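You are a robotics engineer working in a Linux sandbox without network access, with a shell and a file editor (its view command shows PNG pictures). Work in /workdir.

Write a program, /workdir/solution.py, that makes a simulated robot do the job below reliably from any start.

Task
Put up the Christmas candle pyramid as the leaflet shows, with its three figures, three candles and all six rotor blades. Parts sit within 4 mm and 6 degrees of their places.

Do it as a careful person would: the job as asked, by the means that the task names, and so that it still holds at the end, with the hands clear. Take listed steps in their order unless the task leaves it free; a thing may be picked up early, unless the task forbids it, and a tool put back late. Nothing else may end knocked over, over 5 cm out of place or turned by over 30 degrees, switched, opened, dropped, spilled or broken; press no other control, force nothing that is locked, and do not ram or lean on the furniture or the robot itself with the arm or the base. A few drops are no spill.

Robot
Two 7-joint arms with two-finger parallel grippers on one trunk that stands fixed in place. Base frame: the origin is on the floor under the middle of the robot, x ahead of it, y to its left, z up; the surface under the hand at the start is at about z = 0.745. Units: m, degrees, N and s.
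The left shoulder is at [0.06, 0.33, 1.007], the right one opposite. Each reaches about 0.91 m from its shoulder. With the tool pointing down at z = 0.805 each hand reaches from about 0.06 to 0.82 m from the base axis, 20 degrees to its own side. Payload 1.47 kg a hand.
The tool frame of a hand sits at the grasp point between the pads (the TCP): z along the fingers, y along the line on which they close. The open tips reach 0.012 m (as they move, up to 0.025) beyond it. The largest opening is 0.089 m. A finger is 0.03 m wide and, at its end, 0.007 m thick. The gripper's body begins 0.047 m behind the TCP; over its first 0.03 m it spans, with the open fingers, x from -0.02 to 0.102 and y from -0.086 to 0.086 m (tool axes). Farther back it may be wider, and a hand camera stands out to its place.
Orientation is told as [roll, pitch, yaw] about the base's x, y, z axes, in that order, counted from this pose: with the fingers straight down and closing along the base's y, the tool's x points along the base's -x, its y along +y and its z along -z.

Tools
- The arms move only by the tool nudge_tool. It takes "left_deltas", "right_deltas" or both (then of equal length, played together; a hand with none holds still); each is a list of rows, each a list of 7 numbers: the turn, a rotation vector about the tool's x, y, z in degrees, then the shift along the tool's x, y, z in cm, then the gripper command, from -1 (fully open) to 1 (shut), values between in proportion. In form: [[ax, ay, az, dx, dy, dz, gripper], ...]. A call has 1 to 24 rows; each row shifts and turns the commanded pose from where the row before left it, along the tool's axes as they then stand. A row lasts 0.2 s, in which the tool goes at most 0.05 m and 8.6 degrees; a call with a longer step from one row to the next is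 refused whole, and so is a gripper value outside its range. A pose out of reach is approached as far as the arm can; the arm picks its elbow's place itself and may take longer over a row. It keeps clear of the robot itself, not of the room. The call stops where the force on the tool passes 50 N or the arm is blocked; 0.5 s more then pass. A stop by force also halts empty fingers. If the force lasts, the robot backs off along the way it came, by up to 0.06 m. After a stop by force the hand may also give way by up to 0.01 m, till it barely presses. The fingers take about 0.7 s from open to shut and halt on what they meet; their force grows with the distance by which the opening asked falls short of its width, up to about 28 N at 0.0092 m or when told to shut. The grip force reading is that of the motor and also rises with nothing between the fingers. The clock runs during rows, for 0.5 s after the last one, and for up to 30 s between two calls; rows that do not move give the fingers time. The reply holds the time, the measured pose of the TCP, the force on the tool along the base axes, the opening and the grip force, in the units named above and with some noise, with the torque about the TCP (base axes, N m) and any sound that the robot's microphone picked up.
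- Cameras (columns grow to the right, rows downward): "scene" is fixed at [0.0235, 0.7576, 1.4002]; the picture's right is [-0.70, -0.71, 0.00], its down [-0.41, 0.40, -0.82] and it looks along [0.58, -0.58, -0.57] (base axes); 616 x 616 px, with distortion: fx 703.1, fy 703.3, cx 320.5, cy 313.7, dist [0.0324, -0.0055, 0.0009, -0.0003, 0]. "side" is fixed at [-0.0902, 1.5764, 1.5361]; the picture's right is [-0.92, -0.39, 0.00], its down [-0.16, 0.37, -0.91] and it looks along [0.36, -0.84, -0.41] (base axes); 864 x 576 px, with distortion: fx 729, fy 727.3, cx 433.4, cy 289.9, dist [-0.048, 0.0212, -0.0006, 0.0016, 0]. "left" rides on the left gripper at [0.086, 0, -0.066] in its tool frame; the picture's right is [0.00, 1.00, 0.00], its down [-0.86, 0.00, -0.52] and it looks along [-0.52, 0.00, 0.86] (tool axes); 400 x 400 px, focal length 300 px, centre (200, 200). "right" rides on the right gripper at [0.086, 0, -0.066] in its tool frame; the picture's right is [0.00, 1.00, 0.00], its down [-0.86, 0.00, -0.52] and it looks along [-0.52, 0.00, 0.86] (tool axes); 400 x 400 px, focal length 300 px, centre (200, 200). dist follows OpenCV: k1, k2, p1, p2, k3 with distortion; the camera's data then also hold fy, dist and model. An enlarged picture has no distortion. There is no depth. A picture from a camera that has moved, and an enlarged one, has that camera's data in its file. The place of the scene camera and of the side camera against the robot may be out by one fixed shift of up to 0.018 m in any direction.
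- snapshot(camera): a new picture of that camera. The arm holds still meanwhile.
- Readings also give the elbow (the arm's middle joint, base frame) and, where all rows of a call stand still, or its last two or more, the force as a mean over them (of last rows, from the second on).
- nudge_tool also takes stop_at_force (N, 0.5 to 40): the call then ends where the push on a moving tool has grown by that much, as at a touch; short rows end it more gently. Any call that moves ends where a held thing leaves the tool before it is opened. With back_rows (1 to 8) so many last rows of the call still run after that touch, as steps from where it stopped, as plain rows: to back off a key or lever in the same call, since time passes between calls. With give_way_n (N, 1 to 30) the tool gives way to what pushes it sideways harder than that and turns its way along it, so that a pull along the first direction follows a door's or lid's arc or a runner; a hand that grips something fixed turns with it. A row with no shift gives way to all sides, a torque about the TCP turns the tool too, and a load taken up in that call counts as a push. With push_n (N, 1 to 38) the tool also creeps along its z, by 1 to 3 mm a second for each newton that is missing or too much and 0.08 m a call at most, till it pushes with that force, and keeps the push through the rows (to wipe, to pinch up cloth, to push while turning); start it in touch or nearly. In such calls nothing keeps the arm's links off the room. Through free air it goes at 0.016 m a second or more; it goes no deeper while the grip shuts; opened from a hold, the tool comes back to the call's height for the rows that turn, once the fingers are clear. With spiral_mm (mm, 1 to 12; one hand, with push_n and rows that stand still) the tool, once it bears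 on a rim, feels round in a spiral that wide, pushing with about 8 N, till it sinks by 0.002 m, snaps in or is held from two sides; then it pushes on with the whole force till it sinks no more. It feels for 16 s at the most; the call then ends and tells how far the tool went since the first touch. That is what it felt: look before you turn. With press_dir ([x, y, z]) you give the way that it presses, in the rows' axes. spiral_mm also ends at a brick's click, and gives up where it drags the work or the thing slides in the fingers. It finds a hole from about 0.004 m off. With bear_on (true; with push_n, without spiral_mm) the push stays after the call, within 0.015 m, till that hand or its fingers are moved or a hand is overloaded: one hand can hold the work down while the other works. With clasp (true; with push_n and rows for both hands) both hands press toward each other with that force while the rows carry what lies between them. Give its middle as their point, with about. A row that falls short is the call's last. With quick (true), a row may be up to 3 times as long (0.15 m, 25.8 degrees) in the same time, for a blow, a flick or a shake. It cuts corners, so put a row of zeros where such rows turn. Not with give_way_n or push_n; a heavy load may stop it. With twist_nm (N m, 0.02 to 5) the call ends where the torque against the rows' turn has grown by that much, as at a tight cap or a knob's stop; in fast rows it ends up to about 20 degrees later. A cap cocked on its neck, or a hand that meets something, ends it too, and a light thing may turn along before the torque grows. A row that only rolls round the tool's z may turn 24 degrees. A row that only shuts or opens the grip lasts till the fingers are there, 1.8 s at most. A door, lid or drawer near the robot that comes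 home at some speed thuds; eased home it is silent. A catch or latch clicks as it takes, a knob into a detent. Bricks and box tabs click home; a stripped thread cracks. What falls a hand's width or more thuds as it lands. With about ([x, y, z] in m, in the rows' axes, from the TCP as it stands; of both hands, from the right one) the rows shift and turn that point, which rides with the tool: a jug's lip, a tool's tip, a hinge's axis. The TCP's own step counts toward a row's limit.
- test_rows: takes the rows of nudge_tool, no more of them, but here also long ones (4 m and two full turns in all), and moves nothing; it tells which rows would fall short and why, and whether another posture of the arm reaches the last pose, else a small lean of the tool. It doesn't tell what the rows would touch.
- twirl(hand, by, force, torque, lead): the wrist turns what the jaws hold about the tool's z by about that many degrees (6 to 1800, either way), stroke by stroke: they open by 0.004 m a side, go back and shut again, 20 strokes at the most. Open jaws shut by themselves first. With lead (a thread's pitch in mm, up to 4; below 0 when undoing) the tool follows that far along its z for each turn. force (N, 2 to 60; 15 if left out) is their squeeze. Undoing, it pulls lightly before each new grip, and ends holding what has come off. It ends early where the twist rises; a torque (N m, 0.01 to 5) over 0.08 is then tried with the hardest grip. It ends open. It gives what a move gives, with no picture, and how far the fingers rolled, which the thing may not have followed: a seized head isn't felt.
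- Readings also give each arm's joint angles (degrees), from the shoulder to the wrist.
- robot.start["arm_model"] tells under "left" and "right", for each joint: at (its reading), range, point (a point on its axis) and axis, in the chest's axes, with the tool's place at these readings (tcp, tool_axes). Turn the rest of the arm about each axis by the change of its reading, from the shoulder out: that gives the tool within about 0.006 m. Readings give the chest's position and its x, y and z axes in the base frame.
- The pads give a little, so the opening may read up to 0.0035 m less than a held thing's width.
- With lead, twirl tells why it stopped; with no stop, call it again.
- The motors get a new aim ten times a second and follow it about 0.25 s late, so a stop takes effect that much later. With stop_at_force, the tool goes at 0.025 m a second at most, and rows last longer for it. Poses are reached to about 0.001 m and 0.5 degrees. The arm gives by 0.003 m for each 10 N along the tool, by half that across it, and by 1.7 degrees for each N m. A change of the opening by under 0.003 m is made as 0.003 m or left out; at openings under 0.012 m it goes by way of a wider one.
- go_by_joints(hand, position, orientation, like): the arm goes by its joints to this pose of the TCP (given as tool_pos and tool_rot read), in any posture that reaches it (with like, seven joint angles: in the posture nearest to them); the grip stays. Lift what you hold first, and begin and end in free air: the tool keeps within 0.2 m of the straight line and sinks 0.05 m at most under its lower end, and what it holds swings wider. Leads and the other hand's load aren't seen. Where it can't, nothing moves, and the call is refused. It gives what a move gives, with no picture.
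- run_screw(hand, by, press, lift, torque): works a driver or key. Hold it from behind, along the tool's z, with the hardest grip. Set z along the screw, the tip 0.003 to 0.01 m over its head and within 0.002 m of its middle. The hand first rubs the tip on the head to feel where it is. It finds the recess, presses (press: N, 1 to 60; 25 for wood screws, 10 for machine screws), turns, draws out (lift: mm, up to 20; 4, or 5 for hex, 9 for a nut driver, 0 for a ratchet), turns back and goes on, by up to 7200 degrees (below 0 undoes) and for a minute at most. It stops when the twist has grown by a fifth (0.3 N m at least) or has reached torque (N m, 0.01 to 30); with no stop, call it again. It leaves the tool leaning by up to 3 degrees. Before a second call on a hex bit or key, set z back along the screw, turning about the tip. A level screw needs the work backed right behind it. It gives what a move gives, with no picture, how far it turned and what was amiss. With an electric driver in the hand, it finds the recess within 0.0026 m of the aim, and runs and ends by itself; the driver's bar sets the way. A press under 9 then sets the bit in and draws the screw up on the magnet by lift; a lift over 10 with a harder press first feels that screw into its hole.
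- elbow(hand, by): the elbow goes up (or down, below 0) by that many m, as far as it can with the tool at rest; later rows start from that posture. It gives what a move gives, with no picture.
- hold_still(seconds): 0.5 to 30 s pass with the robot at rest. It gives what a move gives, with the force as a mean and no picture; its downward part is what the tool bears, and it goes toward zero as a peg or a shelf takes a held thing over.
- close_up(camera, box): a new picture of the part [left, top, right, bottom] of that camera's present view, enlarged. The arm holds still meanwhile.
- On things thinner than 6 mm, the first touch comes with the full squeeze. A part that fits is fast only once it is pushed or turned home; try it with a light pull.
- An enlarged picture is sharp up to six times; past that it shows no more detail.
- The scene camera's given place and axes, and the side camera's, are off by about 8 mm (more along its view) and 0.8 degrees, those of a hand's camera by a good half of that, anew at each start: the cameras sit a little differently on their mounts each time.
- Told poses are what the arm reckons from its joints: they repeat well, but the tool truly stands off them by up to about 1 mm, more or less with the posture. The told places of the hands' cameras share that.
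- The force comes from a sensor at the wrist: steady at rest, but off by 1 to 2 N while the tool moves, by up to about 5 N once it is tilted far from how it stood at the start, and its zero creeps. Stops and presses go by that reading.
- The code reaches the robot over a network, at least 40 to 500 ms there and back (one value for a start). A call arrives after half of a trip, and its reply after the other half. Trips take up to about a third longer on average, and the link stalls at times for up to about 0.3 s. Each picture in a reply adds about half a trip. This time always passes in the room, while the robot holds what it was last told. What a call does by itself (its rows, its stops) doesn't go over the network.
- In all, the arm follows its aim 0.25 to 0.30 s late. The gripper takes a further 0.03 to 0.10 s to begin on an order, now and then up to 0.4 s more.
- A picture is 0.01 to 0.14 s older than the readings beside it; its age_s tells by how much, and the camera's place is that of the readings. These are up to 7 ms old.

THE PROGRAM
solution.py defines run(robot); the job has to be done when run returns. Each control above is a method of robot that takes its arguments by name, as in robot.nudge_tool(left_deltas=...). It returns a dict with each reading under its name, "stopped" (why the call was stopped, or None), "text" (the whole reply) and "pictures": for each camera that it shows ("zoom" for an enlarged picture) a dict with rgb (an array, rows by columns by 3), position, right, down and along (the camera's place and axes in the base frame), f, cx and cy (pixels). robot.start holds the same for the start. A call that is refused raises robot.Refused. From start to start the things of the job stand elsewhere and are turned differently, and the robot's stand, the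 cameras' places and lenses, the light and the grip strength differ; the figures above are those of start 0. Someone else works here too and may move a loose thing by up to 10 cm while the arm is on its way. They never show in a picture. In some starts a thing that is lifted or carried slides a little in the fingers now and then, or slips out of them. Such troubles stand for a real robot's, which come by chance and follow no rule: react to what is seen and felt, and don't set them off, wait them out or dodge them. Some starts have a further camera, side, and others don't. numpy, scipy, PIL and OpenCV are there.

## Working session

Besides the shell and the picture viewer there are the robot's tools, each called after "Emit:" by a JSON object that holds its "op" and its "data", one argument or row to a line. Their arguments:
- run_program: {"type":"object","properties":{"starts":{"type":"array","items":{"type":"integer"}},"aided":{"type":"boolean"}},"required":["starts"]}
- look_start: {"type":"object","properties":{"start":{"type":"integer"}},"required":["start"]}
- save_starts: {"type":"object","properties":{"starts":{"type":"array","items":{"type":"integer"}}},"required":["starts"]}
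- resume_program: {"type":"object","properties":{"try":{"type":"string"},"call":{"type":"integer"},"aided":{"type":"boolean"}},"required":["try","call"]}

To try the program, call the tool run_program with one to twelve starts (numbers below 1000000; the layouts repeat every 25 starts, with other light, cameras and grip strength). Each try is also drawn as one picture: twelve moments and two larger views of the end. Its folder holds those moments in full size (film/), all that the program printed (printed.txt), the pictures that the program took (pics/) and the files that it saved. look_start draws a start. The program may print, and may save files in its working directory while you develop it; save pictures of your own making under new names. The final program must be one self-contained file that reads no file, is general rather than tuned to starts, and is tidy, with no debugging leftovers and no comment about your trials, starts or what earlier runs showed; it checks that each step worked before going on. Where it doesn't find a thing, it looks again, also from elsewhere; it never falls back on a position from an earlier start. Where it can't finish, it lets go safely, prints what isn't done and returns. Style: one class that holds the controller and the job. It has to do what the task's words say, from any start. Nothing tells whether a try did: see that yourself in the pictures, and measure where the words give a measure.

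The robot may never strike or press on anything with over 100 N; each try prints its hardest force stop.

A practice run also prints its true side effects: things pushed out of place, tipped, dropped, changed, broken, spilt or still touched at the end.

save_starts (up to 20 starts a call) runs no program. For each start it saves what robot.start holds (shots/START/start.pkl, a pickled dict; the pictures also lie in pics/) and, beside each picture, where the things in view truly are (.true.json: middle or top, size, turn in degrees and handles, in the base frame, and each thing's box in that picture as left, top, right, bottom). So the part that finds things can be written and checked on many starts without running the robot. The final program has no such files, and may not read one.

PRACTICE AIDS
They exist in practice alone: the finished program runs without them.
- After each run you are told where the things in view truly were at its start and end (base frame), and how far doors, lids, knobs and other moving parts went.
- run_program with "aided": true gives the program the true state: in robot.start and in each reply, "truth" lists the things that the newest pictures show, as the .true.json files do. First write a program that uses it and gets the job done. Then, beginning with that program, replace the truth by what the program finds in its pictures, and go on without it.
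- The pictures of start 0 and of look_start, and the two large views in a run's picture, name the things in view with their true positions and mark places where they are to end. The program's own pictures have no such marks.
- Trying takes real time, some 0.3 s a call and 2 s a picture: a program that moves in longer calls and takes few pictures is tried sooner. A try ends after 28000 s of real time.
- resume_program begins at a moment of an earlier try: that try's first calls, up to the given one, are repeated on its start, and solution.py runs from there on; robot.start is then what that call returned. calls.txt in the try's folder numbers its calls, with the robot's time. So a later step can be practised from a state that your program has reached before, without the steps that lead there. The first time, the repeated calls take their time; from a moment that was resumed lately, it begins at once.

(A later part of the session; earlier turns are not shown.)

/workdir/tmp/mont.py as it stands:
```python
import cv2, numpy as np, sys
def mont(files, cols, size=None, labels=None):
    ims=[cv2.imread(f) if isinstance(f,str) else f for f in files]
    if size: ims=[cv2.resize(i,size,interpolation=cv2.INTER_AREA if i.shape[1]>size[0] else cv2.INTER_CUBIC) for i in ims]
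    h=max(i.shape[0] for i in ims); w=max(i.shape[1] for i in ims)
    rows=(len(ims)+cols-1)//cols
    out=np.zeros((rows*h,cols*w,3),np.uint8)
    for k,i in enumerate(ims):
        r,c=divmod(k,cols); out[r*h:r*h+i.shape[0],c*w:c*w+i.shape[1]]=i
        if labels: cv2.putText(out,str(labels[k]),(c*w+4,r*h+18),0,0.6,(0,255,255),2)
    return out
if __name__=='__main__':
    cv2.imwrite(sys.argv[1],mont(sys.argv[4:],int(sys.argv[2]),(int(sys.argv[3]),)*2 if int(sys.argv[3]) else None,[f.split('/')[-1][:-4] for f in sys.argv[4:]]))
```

View /workdir/tmp/b.png

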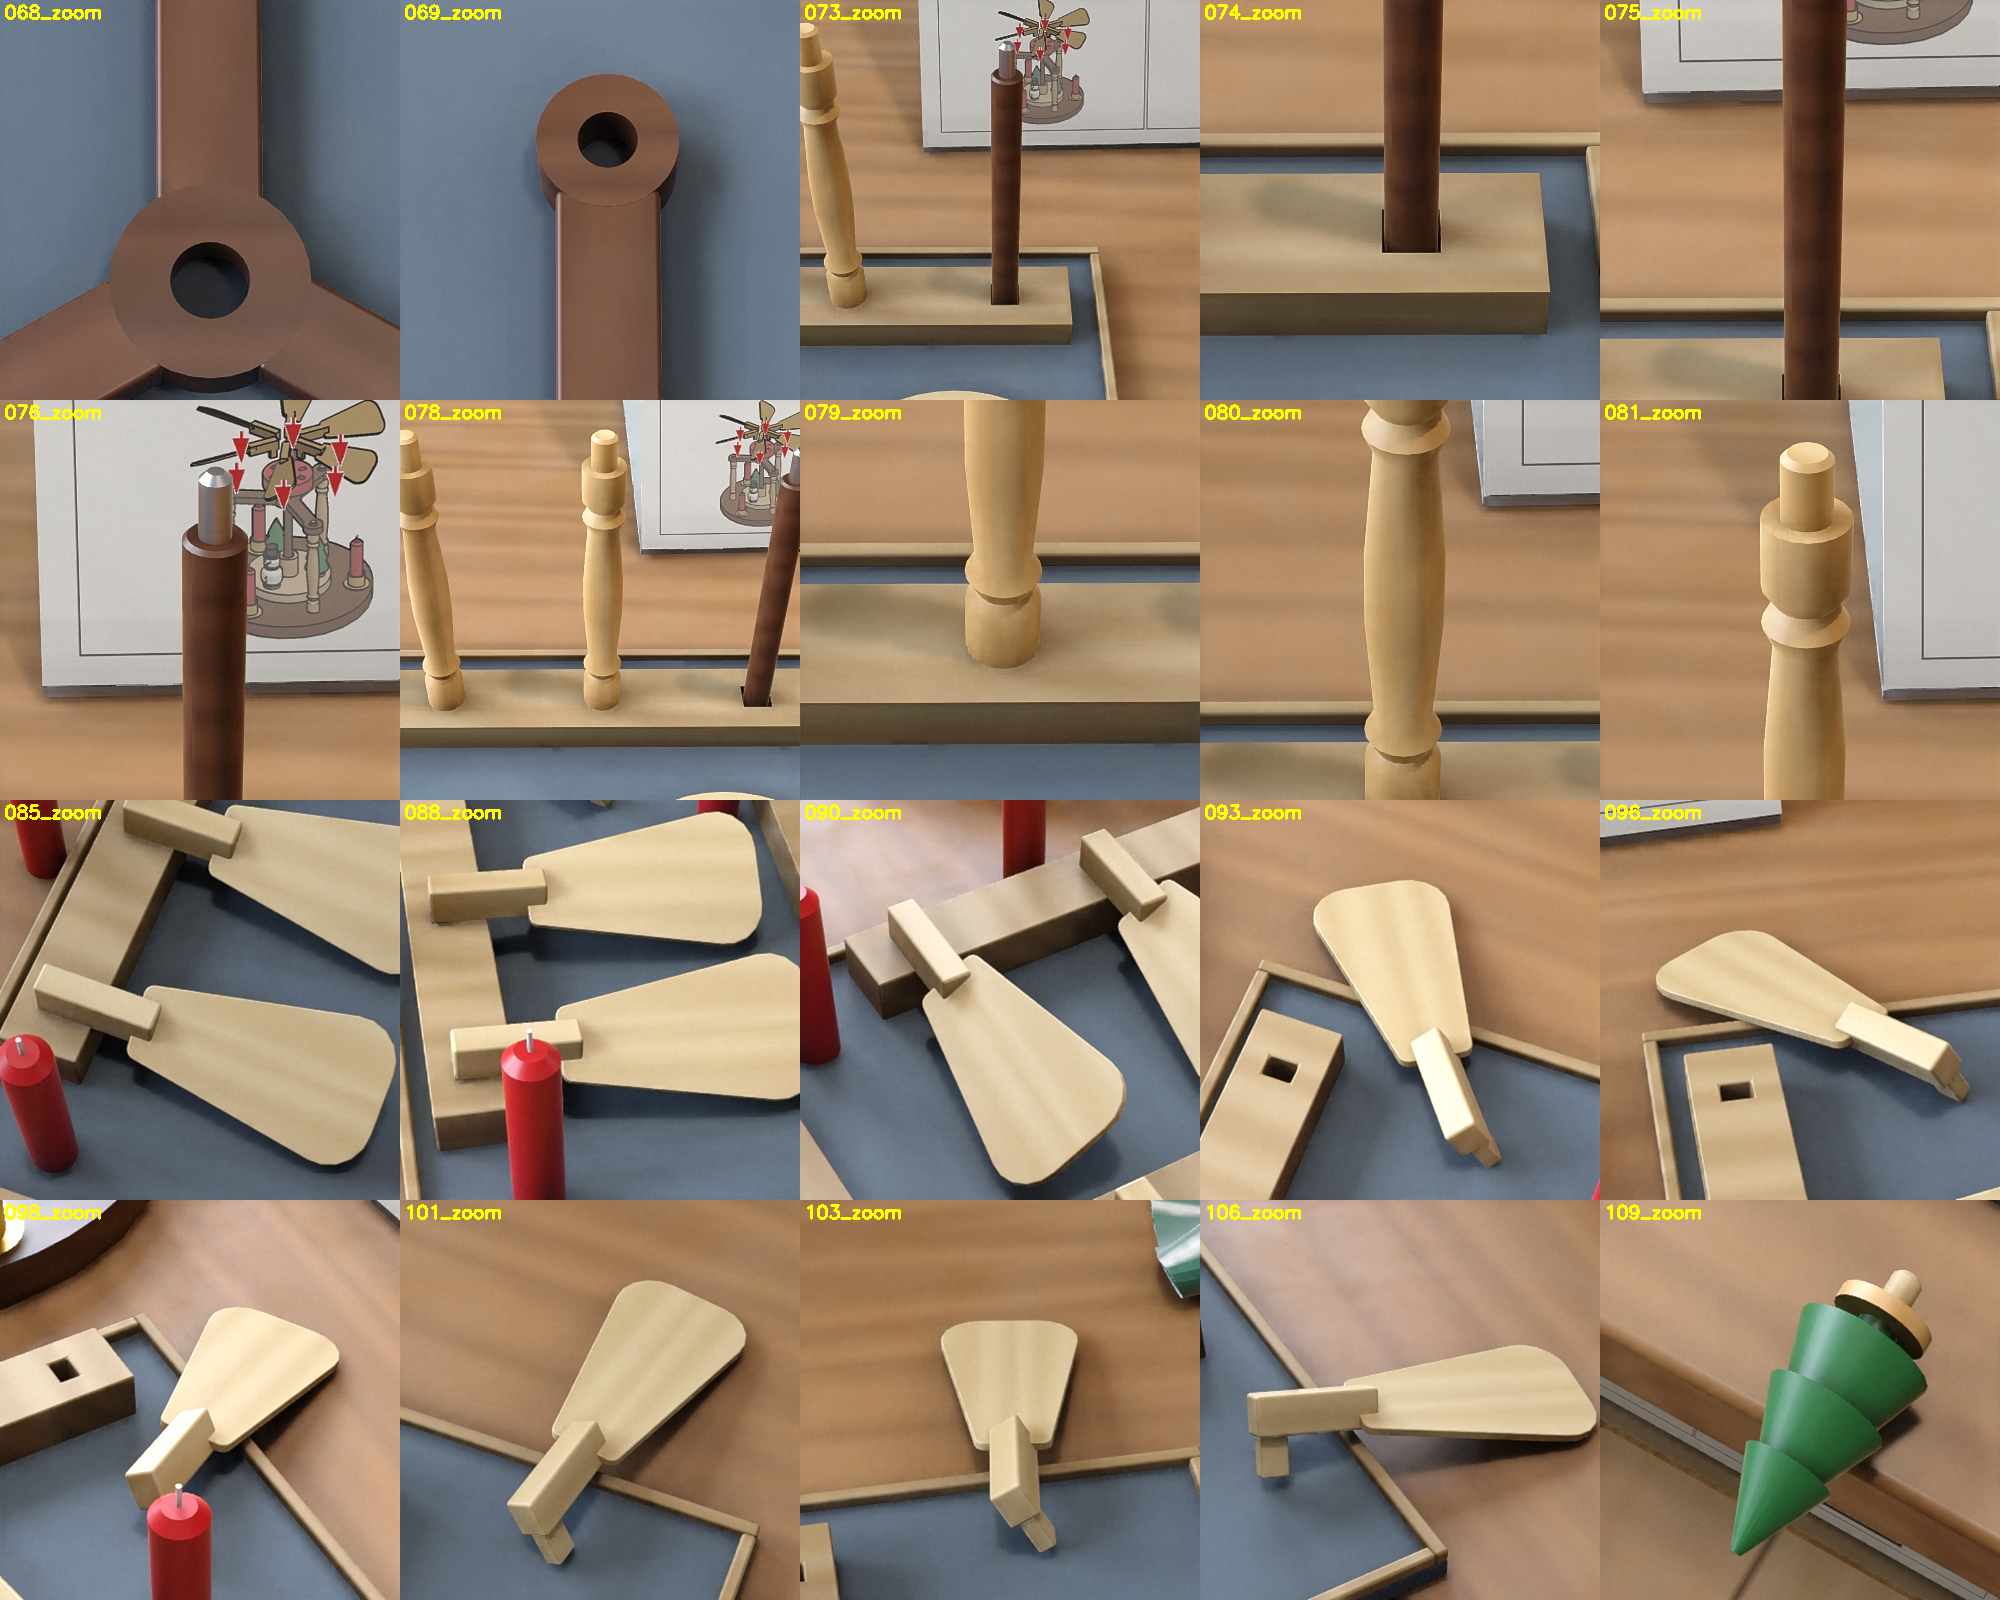

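```bash
cd /workdir; mkdir -p src; cat > src/a_geo.py <<'E'
"""Puts up the candle pyramid in the leaflet's order, guided by the two hand cameras."""
from itertools import product
from types import SimpleNamespace as Record

import cv2
import numpy as np
from scipy.spatial.transform import Rotation

MM = 1e-3
UP = np.array([0.0, 0.0, 1.0])


# ---------------------------------------------------------------- poses (4 x 4 matrices)

def shift(x=0.0, y=0.0, z=0.0):
    pose = np.eye(4)
    pose[:3, 3] = x, y, z
    return pose


def turn(axis, degrees):
    pose = np.eye(4)
    pose[:3, :3] = Rotation.from_rotvec(np.radians(degrees) * np.eye(3)["xyz".index(axis)]).as_matrix()
    return pose


def screw(step):
    """The pose made of a shift (first three numbers) and a rotation vector (last three)."""
    pose = shift(*step[:3])
    pose[:3, :3] = Rotation.from_rotvec(step[3:]).as_matrix()
    return pose


def inverse(pose):
    return np.linalg.inv(pose)


def apply(pose, points):
    return points @ np.swapaxes(pose[..., :3, :3], -1, -2) + (
        pose[:3, 3] if pose.ndim == 2 else pose[..., None, :3, 3])


def norm(vectors):
    return np.linalg.norm(vectors, axis=-1)


def unit(vectors):
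    return vectors / np.maximum(norm(vectors), 1e-12)[..., None]


def angle_between(a, b):
    return np.degrees(np.arccos(np.clip(np.sum(unit(a) * unit(b), -1), -1, 1)))


def heading(vector):
    return np.degrees(np.arctan2(vector[..., 1], vector[..., 0]))


def polar(radius, degrees):
    return radius * np.array([np.cos(np.radians(degrees)), np.sin(np.radians(degrees)), 0.0])


# ---------------------------------------------------------------- solids (given in mm)

def distance_field(outline):
    """Signed distance to a plane polygon, as a function of two coordinate arrays."""
    cell = max(0.06 * MM, np.ptp(outline, axis=0).max() / 700)
    low = outline.min(0) - 12 * MM
    size = np.ceil((outline.max(0) + 12 * MM - low) / cell).astype(int)
    inside = np.zeros(size[::-1], np.uint8)
    cv2.fillPoly(inside, [np.round((outline - low) / cell * 16).astype(np.int32)], 1, shift=4)
    field = cell * (cv2.distanceTransform(1 - inside, cv2.DIST_L2, 5)
                    - np.maximum(cv2.distanceTransform(inside, cv2.DIST_L2, 5) - 1, 0))

    def distance(a, b):
        i, j = (a - low[0]) / cell, (b - low[1]) / cell
        near_i, near_j = np.clip(i, 0, size[0] - 1), np.clip(j, 0, size[1] - 1)
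        return (field[(near_j + 0.5).astype(int), (near_i + 0.5).astype(int)]
                + cell * np.maximum(np.abs(i - near_i), np.abs(j - near_j)))
    return distance


def along(a, b, spacing):
    count = max(1, int(round(norm(b - a) / spacing)))
    return a + (b - a) * ((np.arange(count) + 0.5) / count)[:, None]


def edge_rows(points, tangent, face_a, face_b):
    """Edge samples: place, direction and the two faces' normals (zero for a sharp edge)."""
    rows = np.stack(np.broadcast_arrays(points, tangent, face_a, face_b), -2).reshape(-1, 4, 3).copy()
    rows[angle_between(rows[:, 2], rows[:, 3]) > 32, 2:] = 0
    return rows


def lathe(profile, colour, pose=np.eye(4), spacing=MM):
    """A turned solid; its profile of (radius, height) runs from the axis round the outside back to it."""
    profile = np.array(profile, float) * MM
    field = distance_field(np.vstack([profile, profile[::-1] * [-1, 1]]))
    ways = unit(np.diff(profile, axis=0))
    normals = ways[:, ::-1] * [1, -1]

    def sweep(flat, angles):
        flat = np.reshape(flat, (-1, 1, 2))
        return np.stack(np.broadcast_arrays(flat[..., 0] * np.cos(angles), flat[..., 0] * np.sin(angles),
                                            flat[..., 1]), -1)

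    def ring(radius, gap):
        return np.linspace(0, 2 * np.pi, max(8, int(2 * np.pi * radius / gap)), endpoint=False)

    edges, skin, meridians = [], [], np.radians(np.arange(0, 360, 6.0))
    for i, (a, b) in enumerate(zip(profile, profile[1:])):
        if i:
            angles = ring(a[0], spacing)
            edges.append(edge_rows(sweep(a, angles), sweep([1, 0], angles + np.pi / 2),
                                   sweep(normals[i - 1], angles), sweep(normals[i], angles)))
        if abs(normals[i, 0]) > 0.1:
            edges.append(edge_rows(sweep(along(a, b, spacing), meridians), sweep(ways[i], meridians),
                                   sweep(normals[i], meridians - np.radians(3)),
                                   sweep(normals[i], meridians + np.radians(3))))
        skin += [sweep(p, ring(p[0], 2 * spacing))[0] for p in np.vstack([a, along(a, b, 2 * spacing)])]
    return solid(edges, skin, lambda p: field(np.hypot(p[..., 0], p[..., 1]), p[..., 2]), colour, pose)


def prism(outline, low, high, colour, pose=np.eye(4), spacing=MM):
    """A counter-clockwise outline, drawn out along z."""
    field = distance_field(np.array(outline, float) * MM)
    corners = np.pad(np.array(outline, float) * MM, ((0, 0), (0, 1)))
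    low, high = low * MM, high * MM
    ways = unit(np.roll(corners, -1, 0) - corners)
    normals = np.cross(ways, UP)
    edges, skin = [], []
    for i, (a, b) in enumerate(zip(corners, np.roll(corners, -1, 0))):
        for z, face in ((low, -UP), (high, UP)):
            edges.append(edge_rows(along(a, b, spacing) + z * UP, ways[i], normals[i], face))
        edges.append(edge_rows(along(a + low * UP, a + high * UP, spacing), UP, normals[i - 1], normals[i]))
        skin += [np.vstack([a, along(a, b, 2 * spacing)]) + z * UP
                 for z in np.linspace(low, high, 2 + int((high - low) / (2.5 * spacing)))]
    x, y = np.meshgrid(*[np.arange(a, b, 2 * spacing) for a, b in zip(corners.min(0)[:2], corners.max(0))])
    x, y = x[field(x, y) < 0], y[field(x, y) < 0]
    skin += [np.stack([x, y, np.full_like(x, z)], -1) for z in (low, high)]

    def distance(p):
        flat, tall = field(p[..., 0], p[..., 1]), np.maximum(low - p[..., 2], p[..., 2] - high)
        return np.hypot(np.maximum(flat, 0), np.maximum(tall, 0)) + np.minimum(np.maximum(flat, tall), 0)
    return solid(edges, skin, distance, colour, pose)


def solid(edges, skin, distance, colour, pose):
    edges, back = np.vstack(edges) @ pose[:3, :3].T, inverse(pose)
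    edges[:, 0] += pose[:3, 3]
    return Record(edges=edges, skin=apply(pose, np.vstack(skin)), colour=colour,
                  distance=lambda p: distance(apply(back, p)))


def rounded(corners, radii):
    """An outline with its corners rounded off."""
    corners, outline = np.array(corners, float), []
    for a, b, c, radius in zip(np.roll(corners, 1, 0), corners, np.roll(corners, -1, 0), radii):
        back, on = unit(a - b), unit(c - b)
        half = np.radians(angle_between(back, on)) / 2
        middle = b + unit(back + on) * radius / np.sin(half)
        first = heading(b + back * radius / np.tan(half) - middle)
        outline += [middle + polar(radius, first + step)[:2]
                    for step in np.linspace(0, 180 - 2 * np.degrees(half), 6)] if radius else [b]
    return outline


def box(x0, x1, y0, y1):
    return [(x0, y0), (x1, y0), (x1, y1), (x0, y1)]


def body(solids, holes=()):
    """Solids joined into one rigid body, less its holes."""
    def distance(p):
        depth = np.min([s.distance(p) for s in solids], 0)
        return np.max([depth] + [-h.distance(p) for h in holes], 0)

    edges = np.vstack([s.edges for s in (*solids, *holes)])
    skin = np.vstack([s.skin for s in solids])
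    colours = np.concatenate([[s.colour] * len(s.skin) for s in solids])
    bare = np.abs(distance(skin)) < 0.3 * MM
    middle = (skin.min(0) + skin.max(0)) / 2
    return Record(edges=edges[np.abs(distance(edges[:, 0])) < 0.3 * MM], skin=skin[bare], colours=colours[bare],
                  distance=distance, middle=middle, radius=norm(skin - middle).max())


# ---------------------------------------------------------------- pictures

def project(view, points):
    local = apply(inverse(view.pose), points)
    return view.f * local[..., :2] / np.maximum(local[..., 2:], 1e-3) + view.centre


def sample(image, pixels):
    """Interpolated image values at an array of (column, row)."""
    flat = pixels.reshape(-1, 2).astype(np.float32)
    grid = np.resize(flat, (-(-len(flat) // 1024), 1024, 2))
    values = cv2.remap(image, grid, None, cv2.INTER_LINEAR, borderMode=cv2.BORDER_REPLICATE)
    return values.reshape(-1, *image.shape[2:])[:len(flat)].reshape(pixels.shape[:-1] + image.shape[2:])


def framed(view, pixels, margin=2):
    return np.all((pixels > margin) & (pixels < np.array(view.rgb.shape[1::-1]) - 1 - margin), -1)


def hidden(points, eye, bodies):
    """Which points the (shape, pose) bodies hide from the eye."""
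    covered = np.zeros(len(points), bool)
    for shape, pose in bodies:
        start, end = apply(inverse(pose), points), apply(inverse(pose), eye)
        way = unit(end - start)
        nearest = np.sum((shape.middle - start) * way, 1)
        chord = np.sqrt(np.maximum(shape.radius ** 2 - norm(start + nearest[:, None] * way - shape.middle) ** 2, 0))
        gone, last = np.maximum(nearest - chord, 0.8 * MM), np.minimum(nearest + chord, norm(end - start))
        live = np.flatnonzero(~covered & (gone < last))
        while len(live):
            depth = shape.distance(start[live] + gone[live, None] * way[live])
            covered[live] = depth < -0.1 * MM
            gone[live] += np.maximum(depth, 0.8 * MM)
            live = live[~covered[live] & (gone[live] < last[live])]
    return covered


def visible_edges(view, shape, pose, others, most):
    """Points and directions of the edges of a body that the view should show."""
    eye = view.pose[:3, 3]
    sight = apply(inverse(pose), eye) - shape.edges[:, 0]
    edges = shape.edges[np.sum(shape.edges[:, 2] * sight, 1) * np.sum(shape.edges[:, 3] * sight, 1) <= 0]
    points, ways = apply(pose, edges[:, 0]), edges[:, 1] @ pose[:3, :3].T
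    # Edges that run away from the camera are foreshortened, and thinned out to match.
    luck = np.random.default_rng(0).random(len(points))
    keep = np.flatnonzero(framed(view, project(view, points))
                          & (luck < 1.2 * norm(np.cross(ways, unit(eye - points)))))
    keep = keep[np.linspace(0, len(keep) - 1, min(len(keep), most)).astype(int)]
    keep = keep[~hidden(points[keep], eye, [(shape, pose), *view.hand, *others])]
    return points[keep], ways[keep]


def edge_strength(view, pixels, normals, reach):
    """How clearly an edge runs through each pixel offset along each normal (0 to 1)."""
    offsets = np.arange(-reach - 1, reach + 1.01, 0.5)
    lines = pixels[:, None] + offsets[:, None] * normals[:, None]
    aside = (normals[:, ::-1] * [1.5, -1.5])[:, None]
    left, middle, right = (sample(view.tone, lines + k * aside) for k in (-1, 0, 1))
    across = norm((left + middle + right)[:, 4:] - (left + middle + right)[:, :-4]) / 3
    strength = np.maximum(across - norm(left - right)[:, 2:-2], 0)
    around = cv2.dilate(across, np.ones((1, 5), np.uint8))
    clear = strength ** 2 / (strength ** 2 + 0.05 ** 2)
    return clear * (across / np.maximum(around, 1e-6)) ** 12 * framed(view, lines[:, 2:-2], 0)


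def fit(views, shape, pose, spread, others=(), search=True):
    """Moves a body until its edges lie on those in the views.

    spread gives how far it may be off: along, then about, the axes of a frame at its middle
    (m and degrees), optionally followed by that frame. Returns the pose and the share of its
    edges that the pictures confirm.
    """
    frame = spread[6] if len(spread) > 6 else shift(*apply(pose, shape.middle))
    scale = np.r_[spread[:3], np.radians(spread[3:6])]
    start, total, support, count = pose, np.zeros(6), 0.0, 0
    for stage, widths in enumerate(((2.5, 1.8, 1.3), (1.8, 1.3, 1.0, 0.8), (1.0, 0.8, 0.8))):
        slopes, tables = [], []
        for view in views:
            points, ways = visible_edges(view, shape, pose, others, 500)
            if len(points):
                pixels = project(view, points)
                normals = unit(project(view, points + 1e-4 * ways) - pixels)[:, ::-1] * [1, -1]
                moved = [apply(frame @ screw(step) @ inverse(frame), points) for step in np.diag(scale) / 100]
                slopes.append(np.stack([np.sum((project(view, p) - pixels) * normals, 1) for p in moved], 1) * 100)
                tables.append((view, pixels, normals))
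        count = sum(map(len, slopes))
        if count < 25:
            return start, 0.0
        slope = np.vstack(slopes)
        reach = int(np.clip(2 * np.percentile(norm(slope), 80), 6, 90)) if search and not stage else 6
        table = np.vstack([edge_strength(*entry, reach) for entry in tables])
        offsets = np.arange(-reach, reach + 0.01, 0.5)
        step = best_guess(table, slope, reach) if search and not stage else np.zeros(6)
        for width in np.repeat(widths, 2):
            pull = table * np.exp(-0.5 * ((offsets - (slope @ step)[:, None]) / width) ** 2)
            mass = pull.sum(1)
            weighted = slope.T * (mass / (mass + 0.5) / (12 * width ** 2))
            step = np.linalg.solve(weighted @ slope + np.eye(6),
                                   weighted @ (pull @ offsets / np.maximum(mass, 1e-9)) - total)
        total += step
        pose = frame @ screw(step * scale) @ inverse(frame) @ pose
        support = (table * (np.abs(offsets - (slope @ step)[:, None]) < 1.1)).max(1).mean()
    return pose, support * min(1.0, count / 80)


def best_guess(table, slope, reach):
    """A random search, coarse to fine, for the step that puts most edges on strong ones."""
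    luck = np.random.default_rng(0)
    some = np.linspace(0, len(table) - 1, min(len(table), 220)).astype(int)
    table, slope = table[some], slope[some]
    best, scatter = np.zeros((1, 6)), 1.0
    axes, gains = np.linalg.svd(slope / np.sqrt(len(slope)), full_matrices=False)[:0:-1]
    for width in np.geomspace(max(reach / 9, 1.5), 1.2, 5):
        size = 2 * int(width * 1.5) + 1
        smooth = cv2.GaussianBlur(cv2.dilate(table, np.ones((1, size), np.uint8)), (0, 0), width * 1.4, sigmaY=0.01)
        smooth = np.pad(smooth, ((0, 0), (1, 1)))
        noise = luck.normal(size=(4000, 6)) * (scatter if len(best) == 1 else np.minimum(0.6, 1.2 * width / (gains + 1e-9)))
        steps = np.vstack([best, best[luck.integers(len(best), size=len(noise))] + noise @ axes])
        columns = np.clip(2 * (steps @ slope.T + reach) + 1.5, 0, smooth.shape[1] - 1).astype(int)
        score = smooth[np.arange(len(smooth)), columns].mean(1) - 0.006 * np.sum(steps ** 2, 1)
        best = steps[np.argsort(-score)[:25]]
    return best[0]
E
cat > tmp/off.py <<'E'
import sys,pickle,json,glob,time
sys.path.insert(0,'/workdir/tmp')
exec(open('/workdir/src/a_geo.py').read())
from mont import mont
R0=np.diag([-1.,1.,-1.])
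def toolpose(st,h):
    T=shift(*st[h+'_tool_pos']); T[:3,:3]=Rotation.from_euler('xyz',st[h+'_tool_rot'],degrees=True).as_matrix()@R0; return T
def told(P):
    T=shift(*P['position']); T[:3,:3]=Rotation.from_matrix(np.stack([P['right'],P['down'],P['along']],1)).as_matrix(); return T
def mkview(P,corr=np.eye(4)):
    rgb=P['rgb']
    return Record(rgb=rgb,tone=cv2.GaussianBlur(np.log(rgb.astype(np.float32)+25),(0,0),0.7),pose=told(P)@corr,f=P['f'],centre=np.array([P['cx'],P['cy']])-0.5,hand=[])
def draw(view,items,scale=2,others=()):
    im=cv2.resize(view.rgb[...,::-1],None,fx=scale,fy=scale,interpolation=cv2.INTER_CUBIC)
    for sh,pose in items:
        p,w=visible_edges(view,sh,pose,others,3000)
        for u in (project(view,p)+.5)*scale-.5: cv2.circle(im,tuple(np.round(u*8).astype(int)),6,(255,255,0),-1,cv2.LINE_AA,3)
    return im
E
python3 - <<'E'
exec(open('/workdir/tmp/off.py').read())
L=pickle.load(open('/workdir/runs/009_start0/log.pkl','rb'))
for h in('left','right'):
    M=np.array([inverse(toolpose(d['state'],h))@told(d) for d in L if h in d['tag']])
    print(h,M.mean(0).round(5),M.std(0).round(5))
print([(i,d['tag'],d['state'][d['tag'][1]+'_finger_gap'],d['f']) for i,d in enumerate(L)])
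E
```

```text
left [[ 7.3000e-04 -8.5634e-01 -5.1641e-01  8.6000e-02]
 [ 1.0000e+00  7.8000e-04  1.3000e-04  7.5000e-04]
 [ 2.9000e-04 -5.1641e-01  8.5634e-01 -6.5030e-02]
 [ 0.0000e+00  0.0000e+00  0.0000e+00  1.0000e+00]] [[0.00057 0.00045 0.00075 0.00028]
 [0.      0.00069 0.00062 0.00021]
 [0.00074 0.00075 0.00045 0.00046]
 [0.      0.      0.      0.     ]]
right [[ 1.3400e-03 -8.5596e-01 -5.1704e-01  8.6130e-02]
 [ 1.0000e+00  1.2500e-03  5.2000e-04  1.0500e-03]
 [ 2.0000e-04 -5.1704e-01  8.5596e-01 -6.6100e-02]
 [ 0.0000e+00  0.0000e+00  0.0000e+00  1.0000e+00]] [[0.00043 0.00037 0.00061 0.0003 ]
 [0.      0.00053 0.00057 0.00029]
 [0.00065 0.00061 0.00037 0.00031]
 [0.      0.      0.      0.     ]]
[(0, ('finger', 'left', -1, -1), 0.0888, 864.0), (1, ('finger', 'left', -1, 1), 0.0888, 864.0), (2, ('finger', 'left', -0.4, -1), 0.062, 864.0), (3, ('finger', 'left', -0.4, 1), 0.062, 864.0), (4, ('finger', 'left', 0.2, -1), 0.036, 864.0), (5, ('finger', 'left', 0.2, 1), 0.036, 864.0), (6, ('finger', 'left', 0.7, -1), 0.0128, 864.0), (7, ('finger', 'left', 0.7, 1), 0.0128, 864.0), (8, ('finger', 'right', -1, -1), 0.0888, 864.0), (9, ('finger', 'right', -1, 1), 0.0888, 864.0), (10, ('finger', 'right', -0.4, -1), 0.062, 864.0), (11, ('finger', 'right', -0.4, 1), 0.062, 864.0), (12, ('finger', 'right', 0.2, -1), 0.036, 864.0), (13, ('finger', 'right', 0.2, 1), 0.036, 864.0), (14, ('finger', 'right', 0.7, -1), 0.0128, 864.0), (15, ('finger', 'right', 0.7, 1), 0.0128, 864.0), (16, ('turntable', 'left'), 0.0888, 1017.7), (17, ('turntable', 'left'), 0.0888, 1766.1), (18, ('turntable', 'left'), 0.0888, 1412.9), (19, ('turntable', 'left'), 0.0888, 1766.1), (20, ('hub', 'left'), 0.0888, 1645.1), (21, ('hub', 'left'), 0.0888, 1766.1), (22, ('hub', 'left'), 0.0888, 1580.2), (23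, ('yoke', 'left'), 0.0888, 682.3), (24, ('yoke', 'left'), 0.0888, 1766.1), (25, ('yoke', 'left'), 0.0888, 1766.1), (26, ('rod', 'left'), 0.0888, 857.8), (27, ('rod', 'left'), 0.0888, 1766.1), (28, ('rod', 'left'), 0.0888, 1766.1), (29, ('rod', 'left'), 0.0888, 1766.1), (30, ('rod', 'left'), 0.0888, 857.8), (31, ('rod', 'left'), 0.0888, 1766.1), (32, ('rod', 'left'), 0.0888, 1766.1), (33, ('rod', 'left'), 0.0888, 1766.1), (34, ('blade', 'right'), 0.0888, 1026.4), (35, ('blade', 'right'), 0.0888, 1277.6), (36, ('blade', 'right'), 0.0888, 1277.6), (37, ('blade', 'right'), 0.0888, 1101.8), (38, ('blade', 'right'), 0.0888, 1349.4), (39, ('blade', 'right'), 0.0888, 1349.4), (40, ('blade', 'right'), 0.0888, 1101.8), (41, ('blade', 'right'), 0.0888, 1349.4), (42, ('blade', 'right'), 0.0888, 1349.4), (43, ('fig', 'right'), 0.0888, 1559.6), (44, ('fig', 'right'), 0.0888, 1501.2), (45, ('fig', 'right'), 0.0888, 1559.6)]
```

```bash
cd /workdir; grep -n -A22 "^t: \|rgb" runs/004_start0/printed.txt | sed -n 7,12p | cut -c1-300; cat > tmp/cal1.py <<'E'
exec(open('/workdir/tmp/off.py').read())
L=pickle.load(open('/workdir/runs/009_start0/log.pkl','rb'))
NOM=shift(.086,0,-.066)@turn('y',-31.1)@turn('z',90)
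def tipz(gap): return 0.059098+np.sqrt(.055**2-(gap/2-.008997)**2)-.15+.061
def finger(d):
    # local: z thickness outward; x across; y along (0 at tip)
    pad=prism(rounded(box(-d['pw'],d['pw'],-39,-d['pe']),[d['pr']]*4),d['p0'],2,'black',spacing=.5*MM)
    plate=prism(rounded(box(-d['w'],d['w'],-40,d['e']),[0,0,d['r'],d['r']]),d['t0'],d['t1'],'black',spacing=.5*MM)
    bar=prism(rounded(box(-8,8,-50,-d['be']),[0,0,7.9,7.9]),d['t1'],d['t2'],'black',spacing=.5*MM)
    return body([pad,plate,bar])
D=dict(pw=15,pe=1,pr=4,p0=0,w=16,e=0,r=5,t0=1.5,t1=5.5,be=7,t2=11.5)
def fposes(gap): return [turn('z',a)@shift(0,-gap/2,tipz(gap))@turn('x',90) for a in (0,180)]
if __name__=='__main__':
  F=finger(D); ims=[]
  for h in ('left','right'):
    V=[];G=[]
    for d in L[:16]:
        if d['tag'][1]==h:
            v=mkview(d); v.pose=NOM; V.append(v); G.append(d['state'][h+'_finger_gap'])
    # all pictures at once: one body per picture
    X=np.eye(4)
    for k in (0,3,6):
        hand=body([solid([F.edges],[F.skin],F.distance,'black',P) for P in fposes(G[k])])
        X,s=fit(V[k//2*2:k//2*2+2],hand,np.eye(4),[.004,.004,.004,.5,.5,.5,NOM]); 
        X,s=fit(V[k//2*2:k//2*2+2],hand,X,[.001,.001,.001,.5,.5,.5,NOM]); 
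        E=inverse(NOM)@inverse(X)@NOM; print(h,k,s,(E[:3,3]*1e3).round(2),Rotation.from_matrix(E[:3,:3]).as_rotvec(degrees=True).round(2))
        if h=='left': ims.append(draw(V[k],[(hand,X)],1.6))
  cv2.imwrite('tmp/a.png',mont(ims,3))
E
python3 tmp/cal1.py
```

```text
7:{'position': array([0.0235, 0.7576, 1.4002]), 'right': array([-0.7016, -0.7126,  0.    ]), 'down': array([-0.4079,  0.4016, -0.8199]), 'along': array([ 0.5843, -0.5752, -0.5725]), 'f': 4335.7, 'cx': 680.3, 'cy': 1008.2, 'age_s': 0.124, 'rgb': (616, 616, 3)}
8-6.17 times; it has an f, cx and cy of its own
9-[{'name': 'pyramid plinth', 'centre': [0.703, 0.133, 0.76], 'size': [0.19, 0.19, 0.031], 'yaw': 0.0, 'tilt': 0, 'foot_top_z': [0.745, 0.776]}, {'name': 'turntable', 'centre': [0.616, 0.346, 0.768], 'size': [0.096, 0.096, 0.034], 'yaw': -89.0, 'tilt': 0, 'foot_top_z': [0.751, 0.785]}, {'name': 'woo
10:{'position': array([0.3494, 0.2811, 1.0746]), 'right': array([-3.e-04,  1.e+00, -6.e-04]), 'down': array([8.551e-01, 6.000e-04, 5.185e-01]), 'along': array([ 5.185e-01, -4.000e-04, -8.551e-01]), 'f': 800.6, 'cx': 66.7, 'cy': 160.0, 'age_s': 0.041, 'rgb': (400, 400, 3)}
11:t: 2.3
12-left_tool_pos: [0.4351, 0.2824, 0.9996]
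left 0 0.574509 [-0.23 -0.42  1.67] [-0.27 -0.05  0.04]
left 3 0.49697846 [-0.86  0.31  0.91] [-0.11  0.18 -0.18]
left 6 0.5186641 [-1.22  1.49  3.05] [ 0.18  0.34 -0.31]
right 0 0.47687125 [ -1.15   0.99 -11.1 ] [-0.14 -0.79  0.16]
right 3 0.48076937 [ -1.43   0.88 -11.08] [-0.21 -0.74  0.1 ]
right 6 0.52150726 [-2.8   1.54 -8.64] [-0.05 -0.25 -0.25]
```

View /workdir/tmp/a.png

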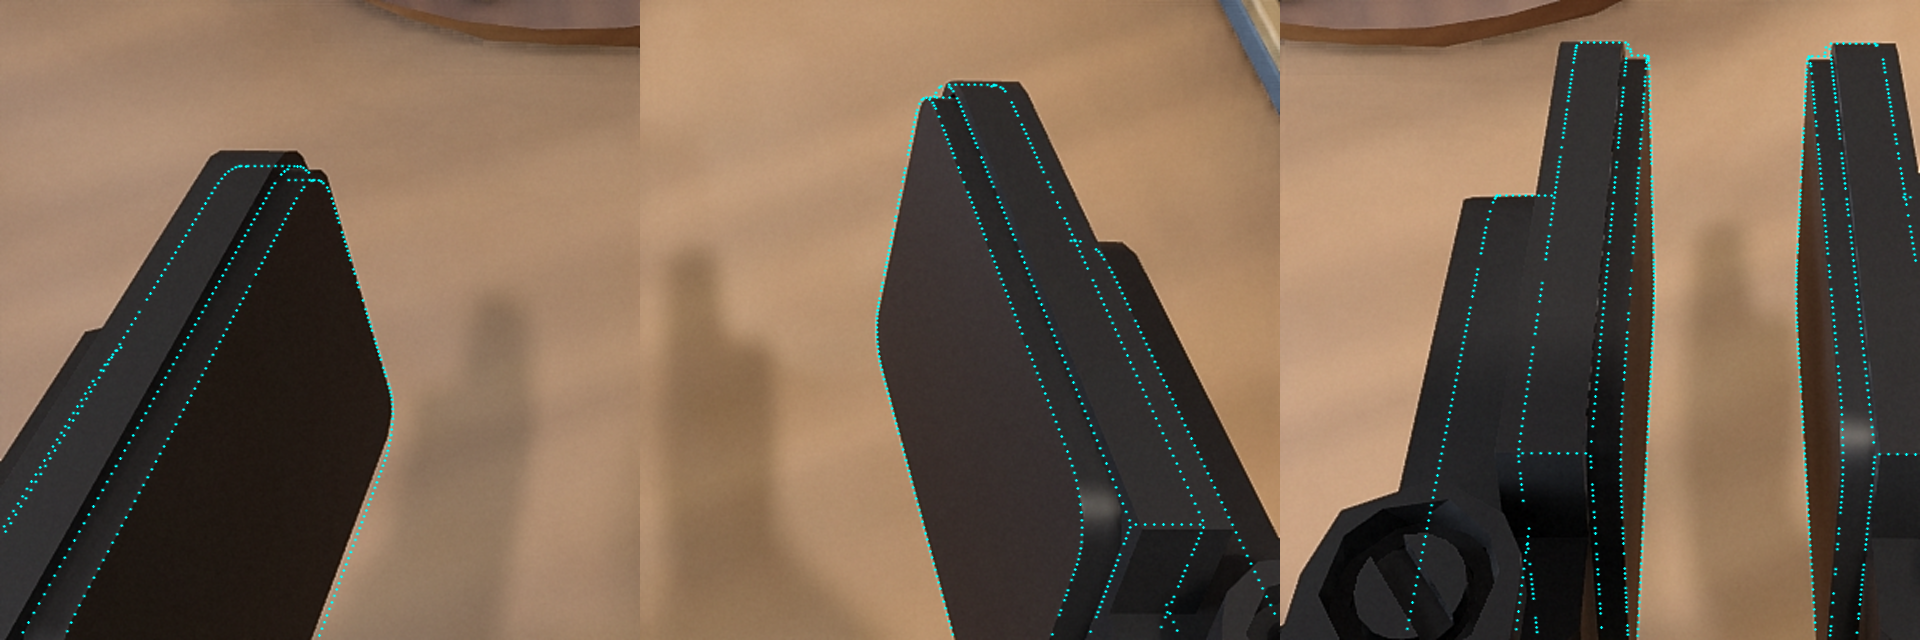

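```bash
cd /workdir; cat >> tmp/off.py <<'E'
NOM=shift(.086,0,-.066)@turn('y',-31.1)@turn('z',90)
_df=distance_field
def distance_field(outline):
    c=[]
    def f(a,b):
        if not c: c.append(_df(outline))
        return c[0](a,b)
    return f
FAST=[False]
_body=body
def body(solids,holes=()):
    e=np.vstack([s.edges for s in (*solids,*holes)])
    if FAST[0]: return Record(all=e)
    b=_body(solids,holes); b.all=e; return b
def pose6(P,k): return screw(np.array([P[k+'x']*MM,P[k+'y']*MM,P[k+'z']*MM,*np.radians([P[k+'a'],P[k+'b'],P[k+'c']])]))
def init6(P,k,v=(0,)*6): P.update({k+n:float(x) for n,x in zip('xyzabc',v)}); return [k+n for n in 'xyzabc']
def optimise(P,free,shapes,scene,widths=(6,4,3,2,1.5,1,1,1),prior=None,verbose=True):
    """shapes: {name:(fn(P), keys)}; scene(P)->[(view,[(name,pose)..])]"""
    P0=dict(P); prior=prior or {}
    for w in widths:
        S={n:f(P) for n,f in shapes.items()}
        items=[]
        for vi,(v,bl) in enumerate(scene(P)):
            for bi,(n,pose) in enumerate(bl):
                sh=S[n]; e=sh.all; eye=v.pose[:3,3]; s=apply(inverse(pose),eye)-e[:,0]
                k=np.flatnonzero(np.sum(e[:,2]*s,1)*np.sum(e[:,3]*s,1)<=0)
                k=k[np.abs(sh.distance(e[k,0]))<.3*MM]
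                pts=apply(pose,e[k,0]); ok=framed(v,project(v,pts)); k=k[ok]; pts=pts[ok]
                if len(k)==0: continue
                ok=~hidden(pts,eye,[(S[m],q) for m,q in bl]+v.hand); k=k[ok]; pts=pts[ok]
                if len(k)==0: continue
                px=project(v,pts); nm=unit(project(v,pts+1e-4*e[k,1]@pose[:3,:3].T)-px)[:,::-1]*[1,-1]
                R=int(3*w+1); t=edge_strength(v,px,nm,R); off=np.arange(-R,R+.01,.5)
                pull=t*np.exp(-.5*(off/w)**2); m=pull.sum(1)
                items.append((vi,bi,n,k,px,nm,pull@off/np.maximum(m,1e-9),m/(m+.5)))
        J=[]; FAST[0]=True
        for key in free:
            for d in (1e-3,-1e-3,1e-5):
                Q=dict(P); Q[key]+=d
                S2={n:(f(Q) if key in f.keys else S[n]) for n,f in shapes.items()}
                if all(len(S2[n].all)==len(S[n].all) for n in S): break
            sc=scene(Q)
            J.append(np.concatenate([np.sum((project(sc[vi][0],apply(sc[vi][1][bi][1],S2[n].all[k,0]))-px)*nm,1)/d for vi,bi,n,k,px,nm,r,m in items]))
        FAST[0]=False
        J=np.array(J).T; r=np.concatenate([i[6] for i in items]); m=np.concatenate([i[7] for i in items])/10
        lam=np.array([1/prior.get(k,3)**2 for k in free]); cur=np.array([P[k]-P0[k] for k in free])
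        H=(J.T*m)@J+np.diag(lam); st=np.linalg.solve(H,(J.T*m)@r-lam*cur)
        if w<=2: st*=1.4
        for k,s in zip(free,st): P[k]+=s
        if verbose: print('w',w,'n',len(r),'sup %.2f rms %.2f'%(m.mean()*10,np.sqrt((m*r*r).sum()/m.sum())),'maxstep %.3f'%np.abs(st).max())
    sd=np.sqrt(np.diag(np.linalg.inv(H)))
    return dict(zip(free,sd))
class Spy(dict):
    def __getitem__(s,k): s.used.add(k); return dict.__getitem__(s,k)
def shapefn(f,P):
    s=Spy(P); s.used=set(); f(s); f.keys=s.used; return f
def show(P,sd,keys=None): print(' '.join('%s=%.2f(%.2f)'%(k,P[k],sd[k]) for k in (keys or sd)))
def tipz(gap): return 0.059098+np.sqrt(.055**2-(gap/2-.008997)**2)-.15+.061
def fposes(gap): return [turn('z',a)@shift(0,-gap/2,tipz(gap))@turn('x',90) for a in (0,180)]
E
cat > tmp/cal1.py <<'E'
exec(open('/workdir/tmp/off.py').read())
L=pickle.load(open('/workdir/runs/009_start0/log.pkl','rb'))
def finger(d):
    pad=prism(rounded(box(-d['pw'],d['pw'],-d['pl'],-d['pe']),[d['pr']]*4),d['p0'],d['t0']+.5,'black',spacing=.5*MM)
    plate=prism(rounded(box(-d['w'],d['w'],-d['l'],d['e']),[0,0,d['r'],d['r']]),d['t0'],d['t1'],'black',spacing=.5*MM)
    bar=prism(rounded(box(-8,8,-38,-d['be']),[0,0,7.9,7.9]),d['t1']-.5,d['t2'],'black',spacing=.5*MM)
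    return body([pad,plate,bar])
P=dict(pw=15,pe=1,pl=39,l=40,pr=4,p0=0,w=16,e=0,r=5,t0=1.9,t1=7,be=7,t2=13)
free=[k for k in P if k!='e']
free+=init6(P,'left',(-.86,.31,.91,-.11,.18,-.18))+init6(P,'right',(-1.4,.9,-11,-.2,-.7,.1))
V=[mkview(d) for d in L[:16]]
for i in range(0,16,2): P['g%d'%i]=L[i]['state'][L[i]['tag'][1]+'_finger_gap']*1e3; free.append('g%d'%i)
def scene(P):
    out=[]
    for i,(d,v) in enumerate(zip(L,V)):
        v=Record(**vars(v)); v.pose=NOM@pose6(P,d['tag'][1]); out.append((v,[('f',q) for q in fposes(P['g%d'%(i//2*2)]*MM)]))
    return out
sd=optimise(P,free,{'f':shapefn(finger,P)},scene,widths=(6,6,5,4,3,3,2,2,1.5,1,1,1,1),prior={'g%d'%i:.05 for i in range(16)})
show(P,sd)
F=finger(P); sc=scene(P)
cv2.imwrite('tmp/a.png',mont([draw(sc[k][0],[(F,q) for _,q in sc[k][1]],1.5) for k in (0,11,6)],3))
pickle.dump(P,open('tmp/cal1.pkl','wb'))
E
time python3 tmp/cal1.py
```

```text
w 6 n 11182 sup 0.75 rms 2.59 maxstep 0.985
w 6 n 11022 sup 0.77 rms 2.13 maxstep 0.513
w 5 n 11066 sup 0.75 rms 1.69 maxstep 0.279
w 4 n 11080 sup 0.74 rms 1.32 maxstep 0.226
w 3 n 11149 sup 0.72 rms 1.00 maxstep 0.111
w 3 n 11203 sup 0.72 rms 0.96 maxstep 0.120
w 2 n 11209 sup 0.69 rms 0.73 maxstep 0.239
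w 2 n 11229 sup 0.69 rms 0.71 maxstep 0.314
w 1.5 n 11389 sup 0.66 rms 0.60 maxstep 0.329
w 1 n 11324 sup 0.63 rms 0.49 maxstep 0.442
w 1 n 11301 sup 0.64 rms 0.41 maxstep 0.090
w 1 n 11295 sup 0.64 rms 0.40 maxstep 0.064
w 1 n 11265 sup 0.65 rms 0.39 maxstep 0.048
pw=14.67(0.04) pe=2.92(0.07) pl=40.21(0.06) l=41.64(0.06) pr=2.85(0.13) p0=0.09(0.02) w=16.11(0.05) r=6.70(0.14) t0=1.99(0.02) t1=7.01(0.03) be=8.44(0.08) t2=13.98(0.04) leftx=-1.04(0.05) lefty=0.77(0.15) leftz=-0.15(0.10) lefta=-0.29(0.09) leftb=0.25(0.03) leftc=-0.29(0.02) rightx=-2.78(0.07) righty=2.04(0.16) rightz=-13.07(0.11) righta=0.14(0.08) rightb=-0.26(0.03) rightc=-0.18(0.02) g0=88.84(0.04) g2=61.92(0.03) g4=35.97(0.03) g6=12.85(0.03) g8=88.88(0.04) g10=61.93(0.03) g12=35.96(0.03) g14=12.87(0.03)
real	0m33.474s
user	0m19.490s
sys	0m0.846s
```

View /workdir/tmp/a.png

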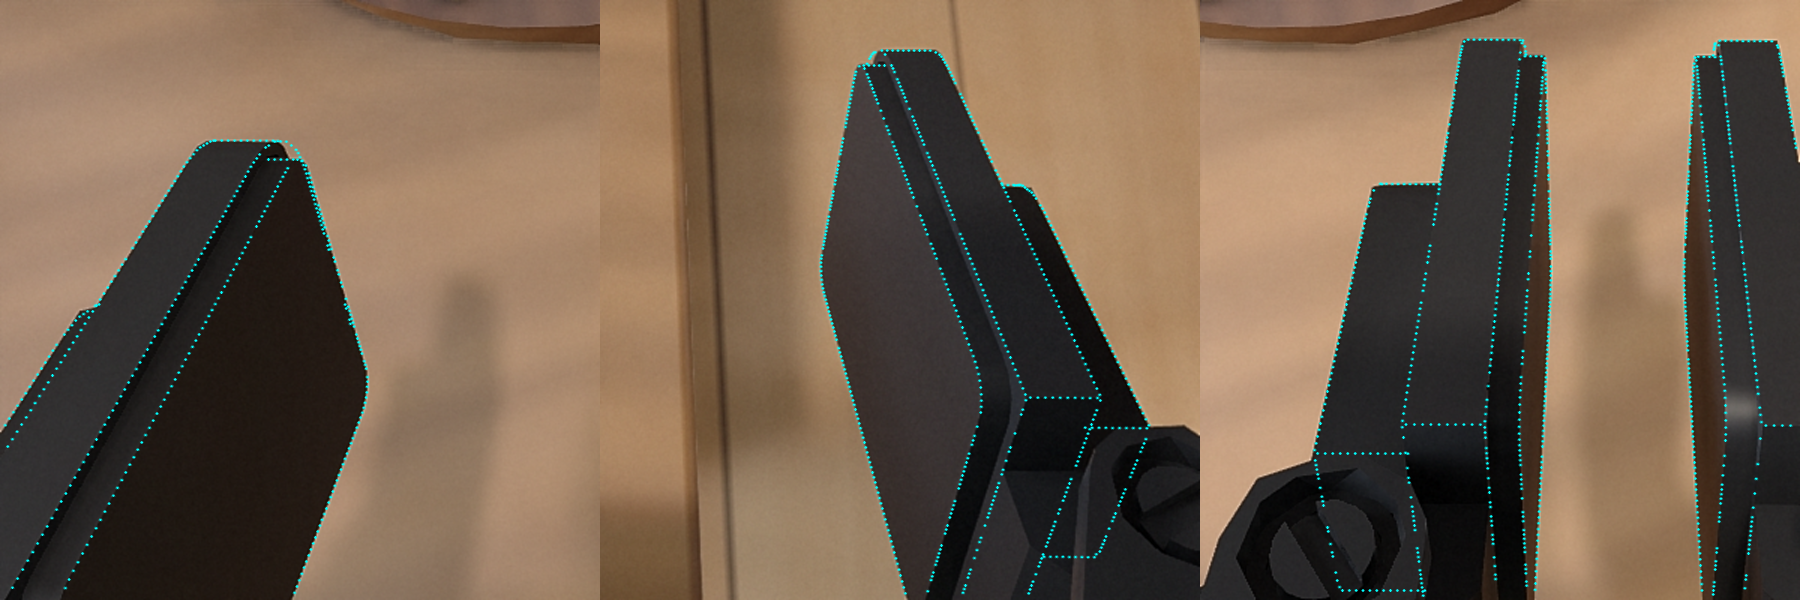

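```bash
cd /workdir; sed -i 's/^P=dict(pw=15.*/P=dict(pw=15,pe=1,pl=39,l=40,pr=3.5,p0=0,w=16,e=0,r=4.5,t0=2,t1=7,be=7,t2=14)/; s/(-.86,.31,.91,-.11,.18,-.18)/(-1.04,.2,1.2,-.29,.25,-.29)/; s/(-1.4,.9,-11,-.2,-.7,.1)/(-2.78,1.5,-11.7,.14,-.26,-.18)/; s/widths=(6,6,5,4,3,3,2,2,1.5,1,1,1,1),prior={/widths=(4,3,2,2,1.5,1,1,1,1,1),prior={"pe":.02}|{/' tmp/cal1.py; python3 tmp/cal1.py | tail -3
```

```text
w 1 n 11023 sup 0.66 rms 0.35 maxstep 0.006
w 1 n 11024 sup 0.65 rms 0.35 maxstep 0.004
pw=14.66(0.04) pe=1.00(0.02) pl=38.29(0.06) l=39.73(0.06) pr=2.83(0.12) p0=0.09(0.02) w=16.08(0.06) r=3.68(0.13) t0=2.00(0.02) t1=7.01(0.03) be=6.52(0.07) t2=13.98(0.04) leftx=-1.04(0.06) lefty=-0.10(0.15) leftz=1.46(0.10) lefta=-0.22(0.09) leftb=0.24(0.03) leftc=-0.29(0.02) rightx=-2.78(0.07) righty=1.14(0.15) rightz=-11.47(0.11) righta=0.19(0.08) rightb=-0.26(0.03) rightc=-0.18(0.02) g0=88.85(0.04) g2=61.92(0.03) g4=35.96(0.03) g6=12.85(0.03) g8=88.88(0.04) g10=61.94(0.03) g12=35.96(0.03) g14=12.87(0.03)
```

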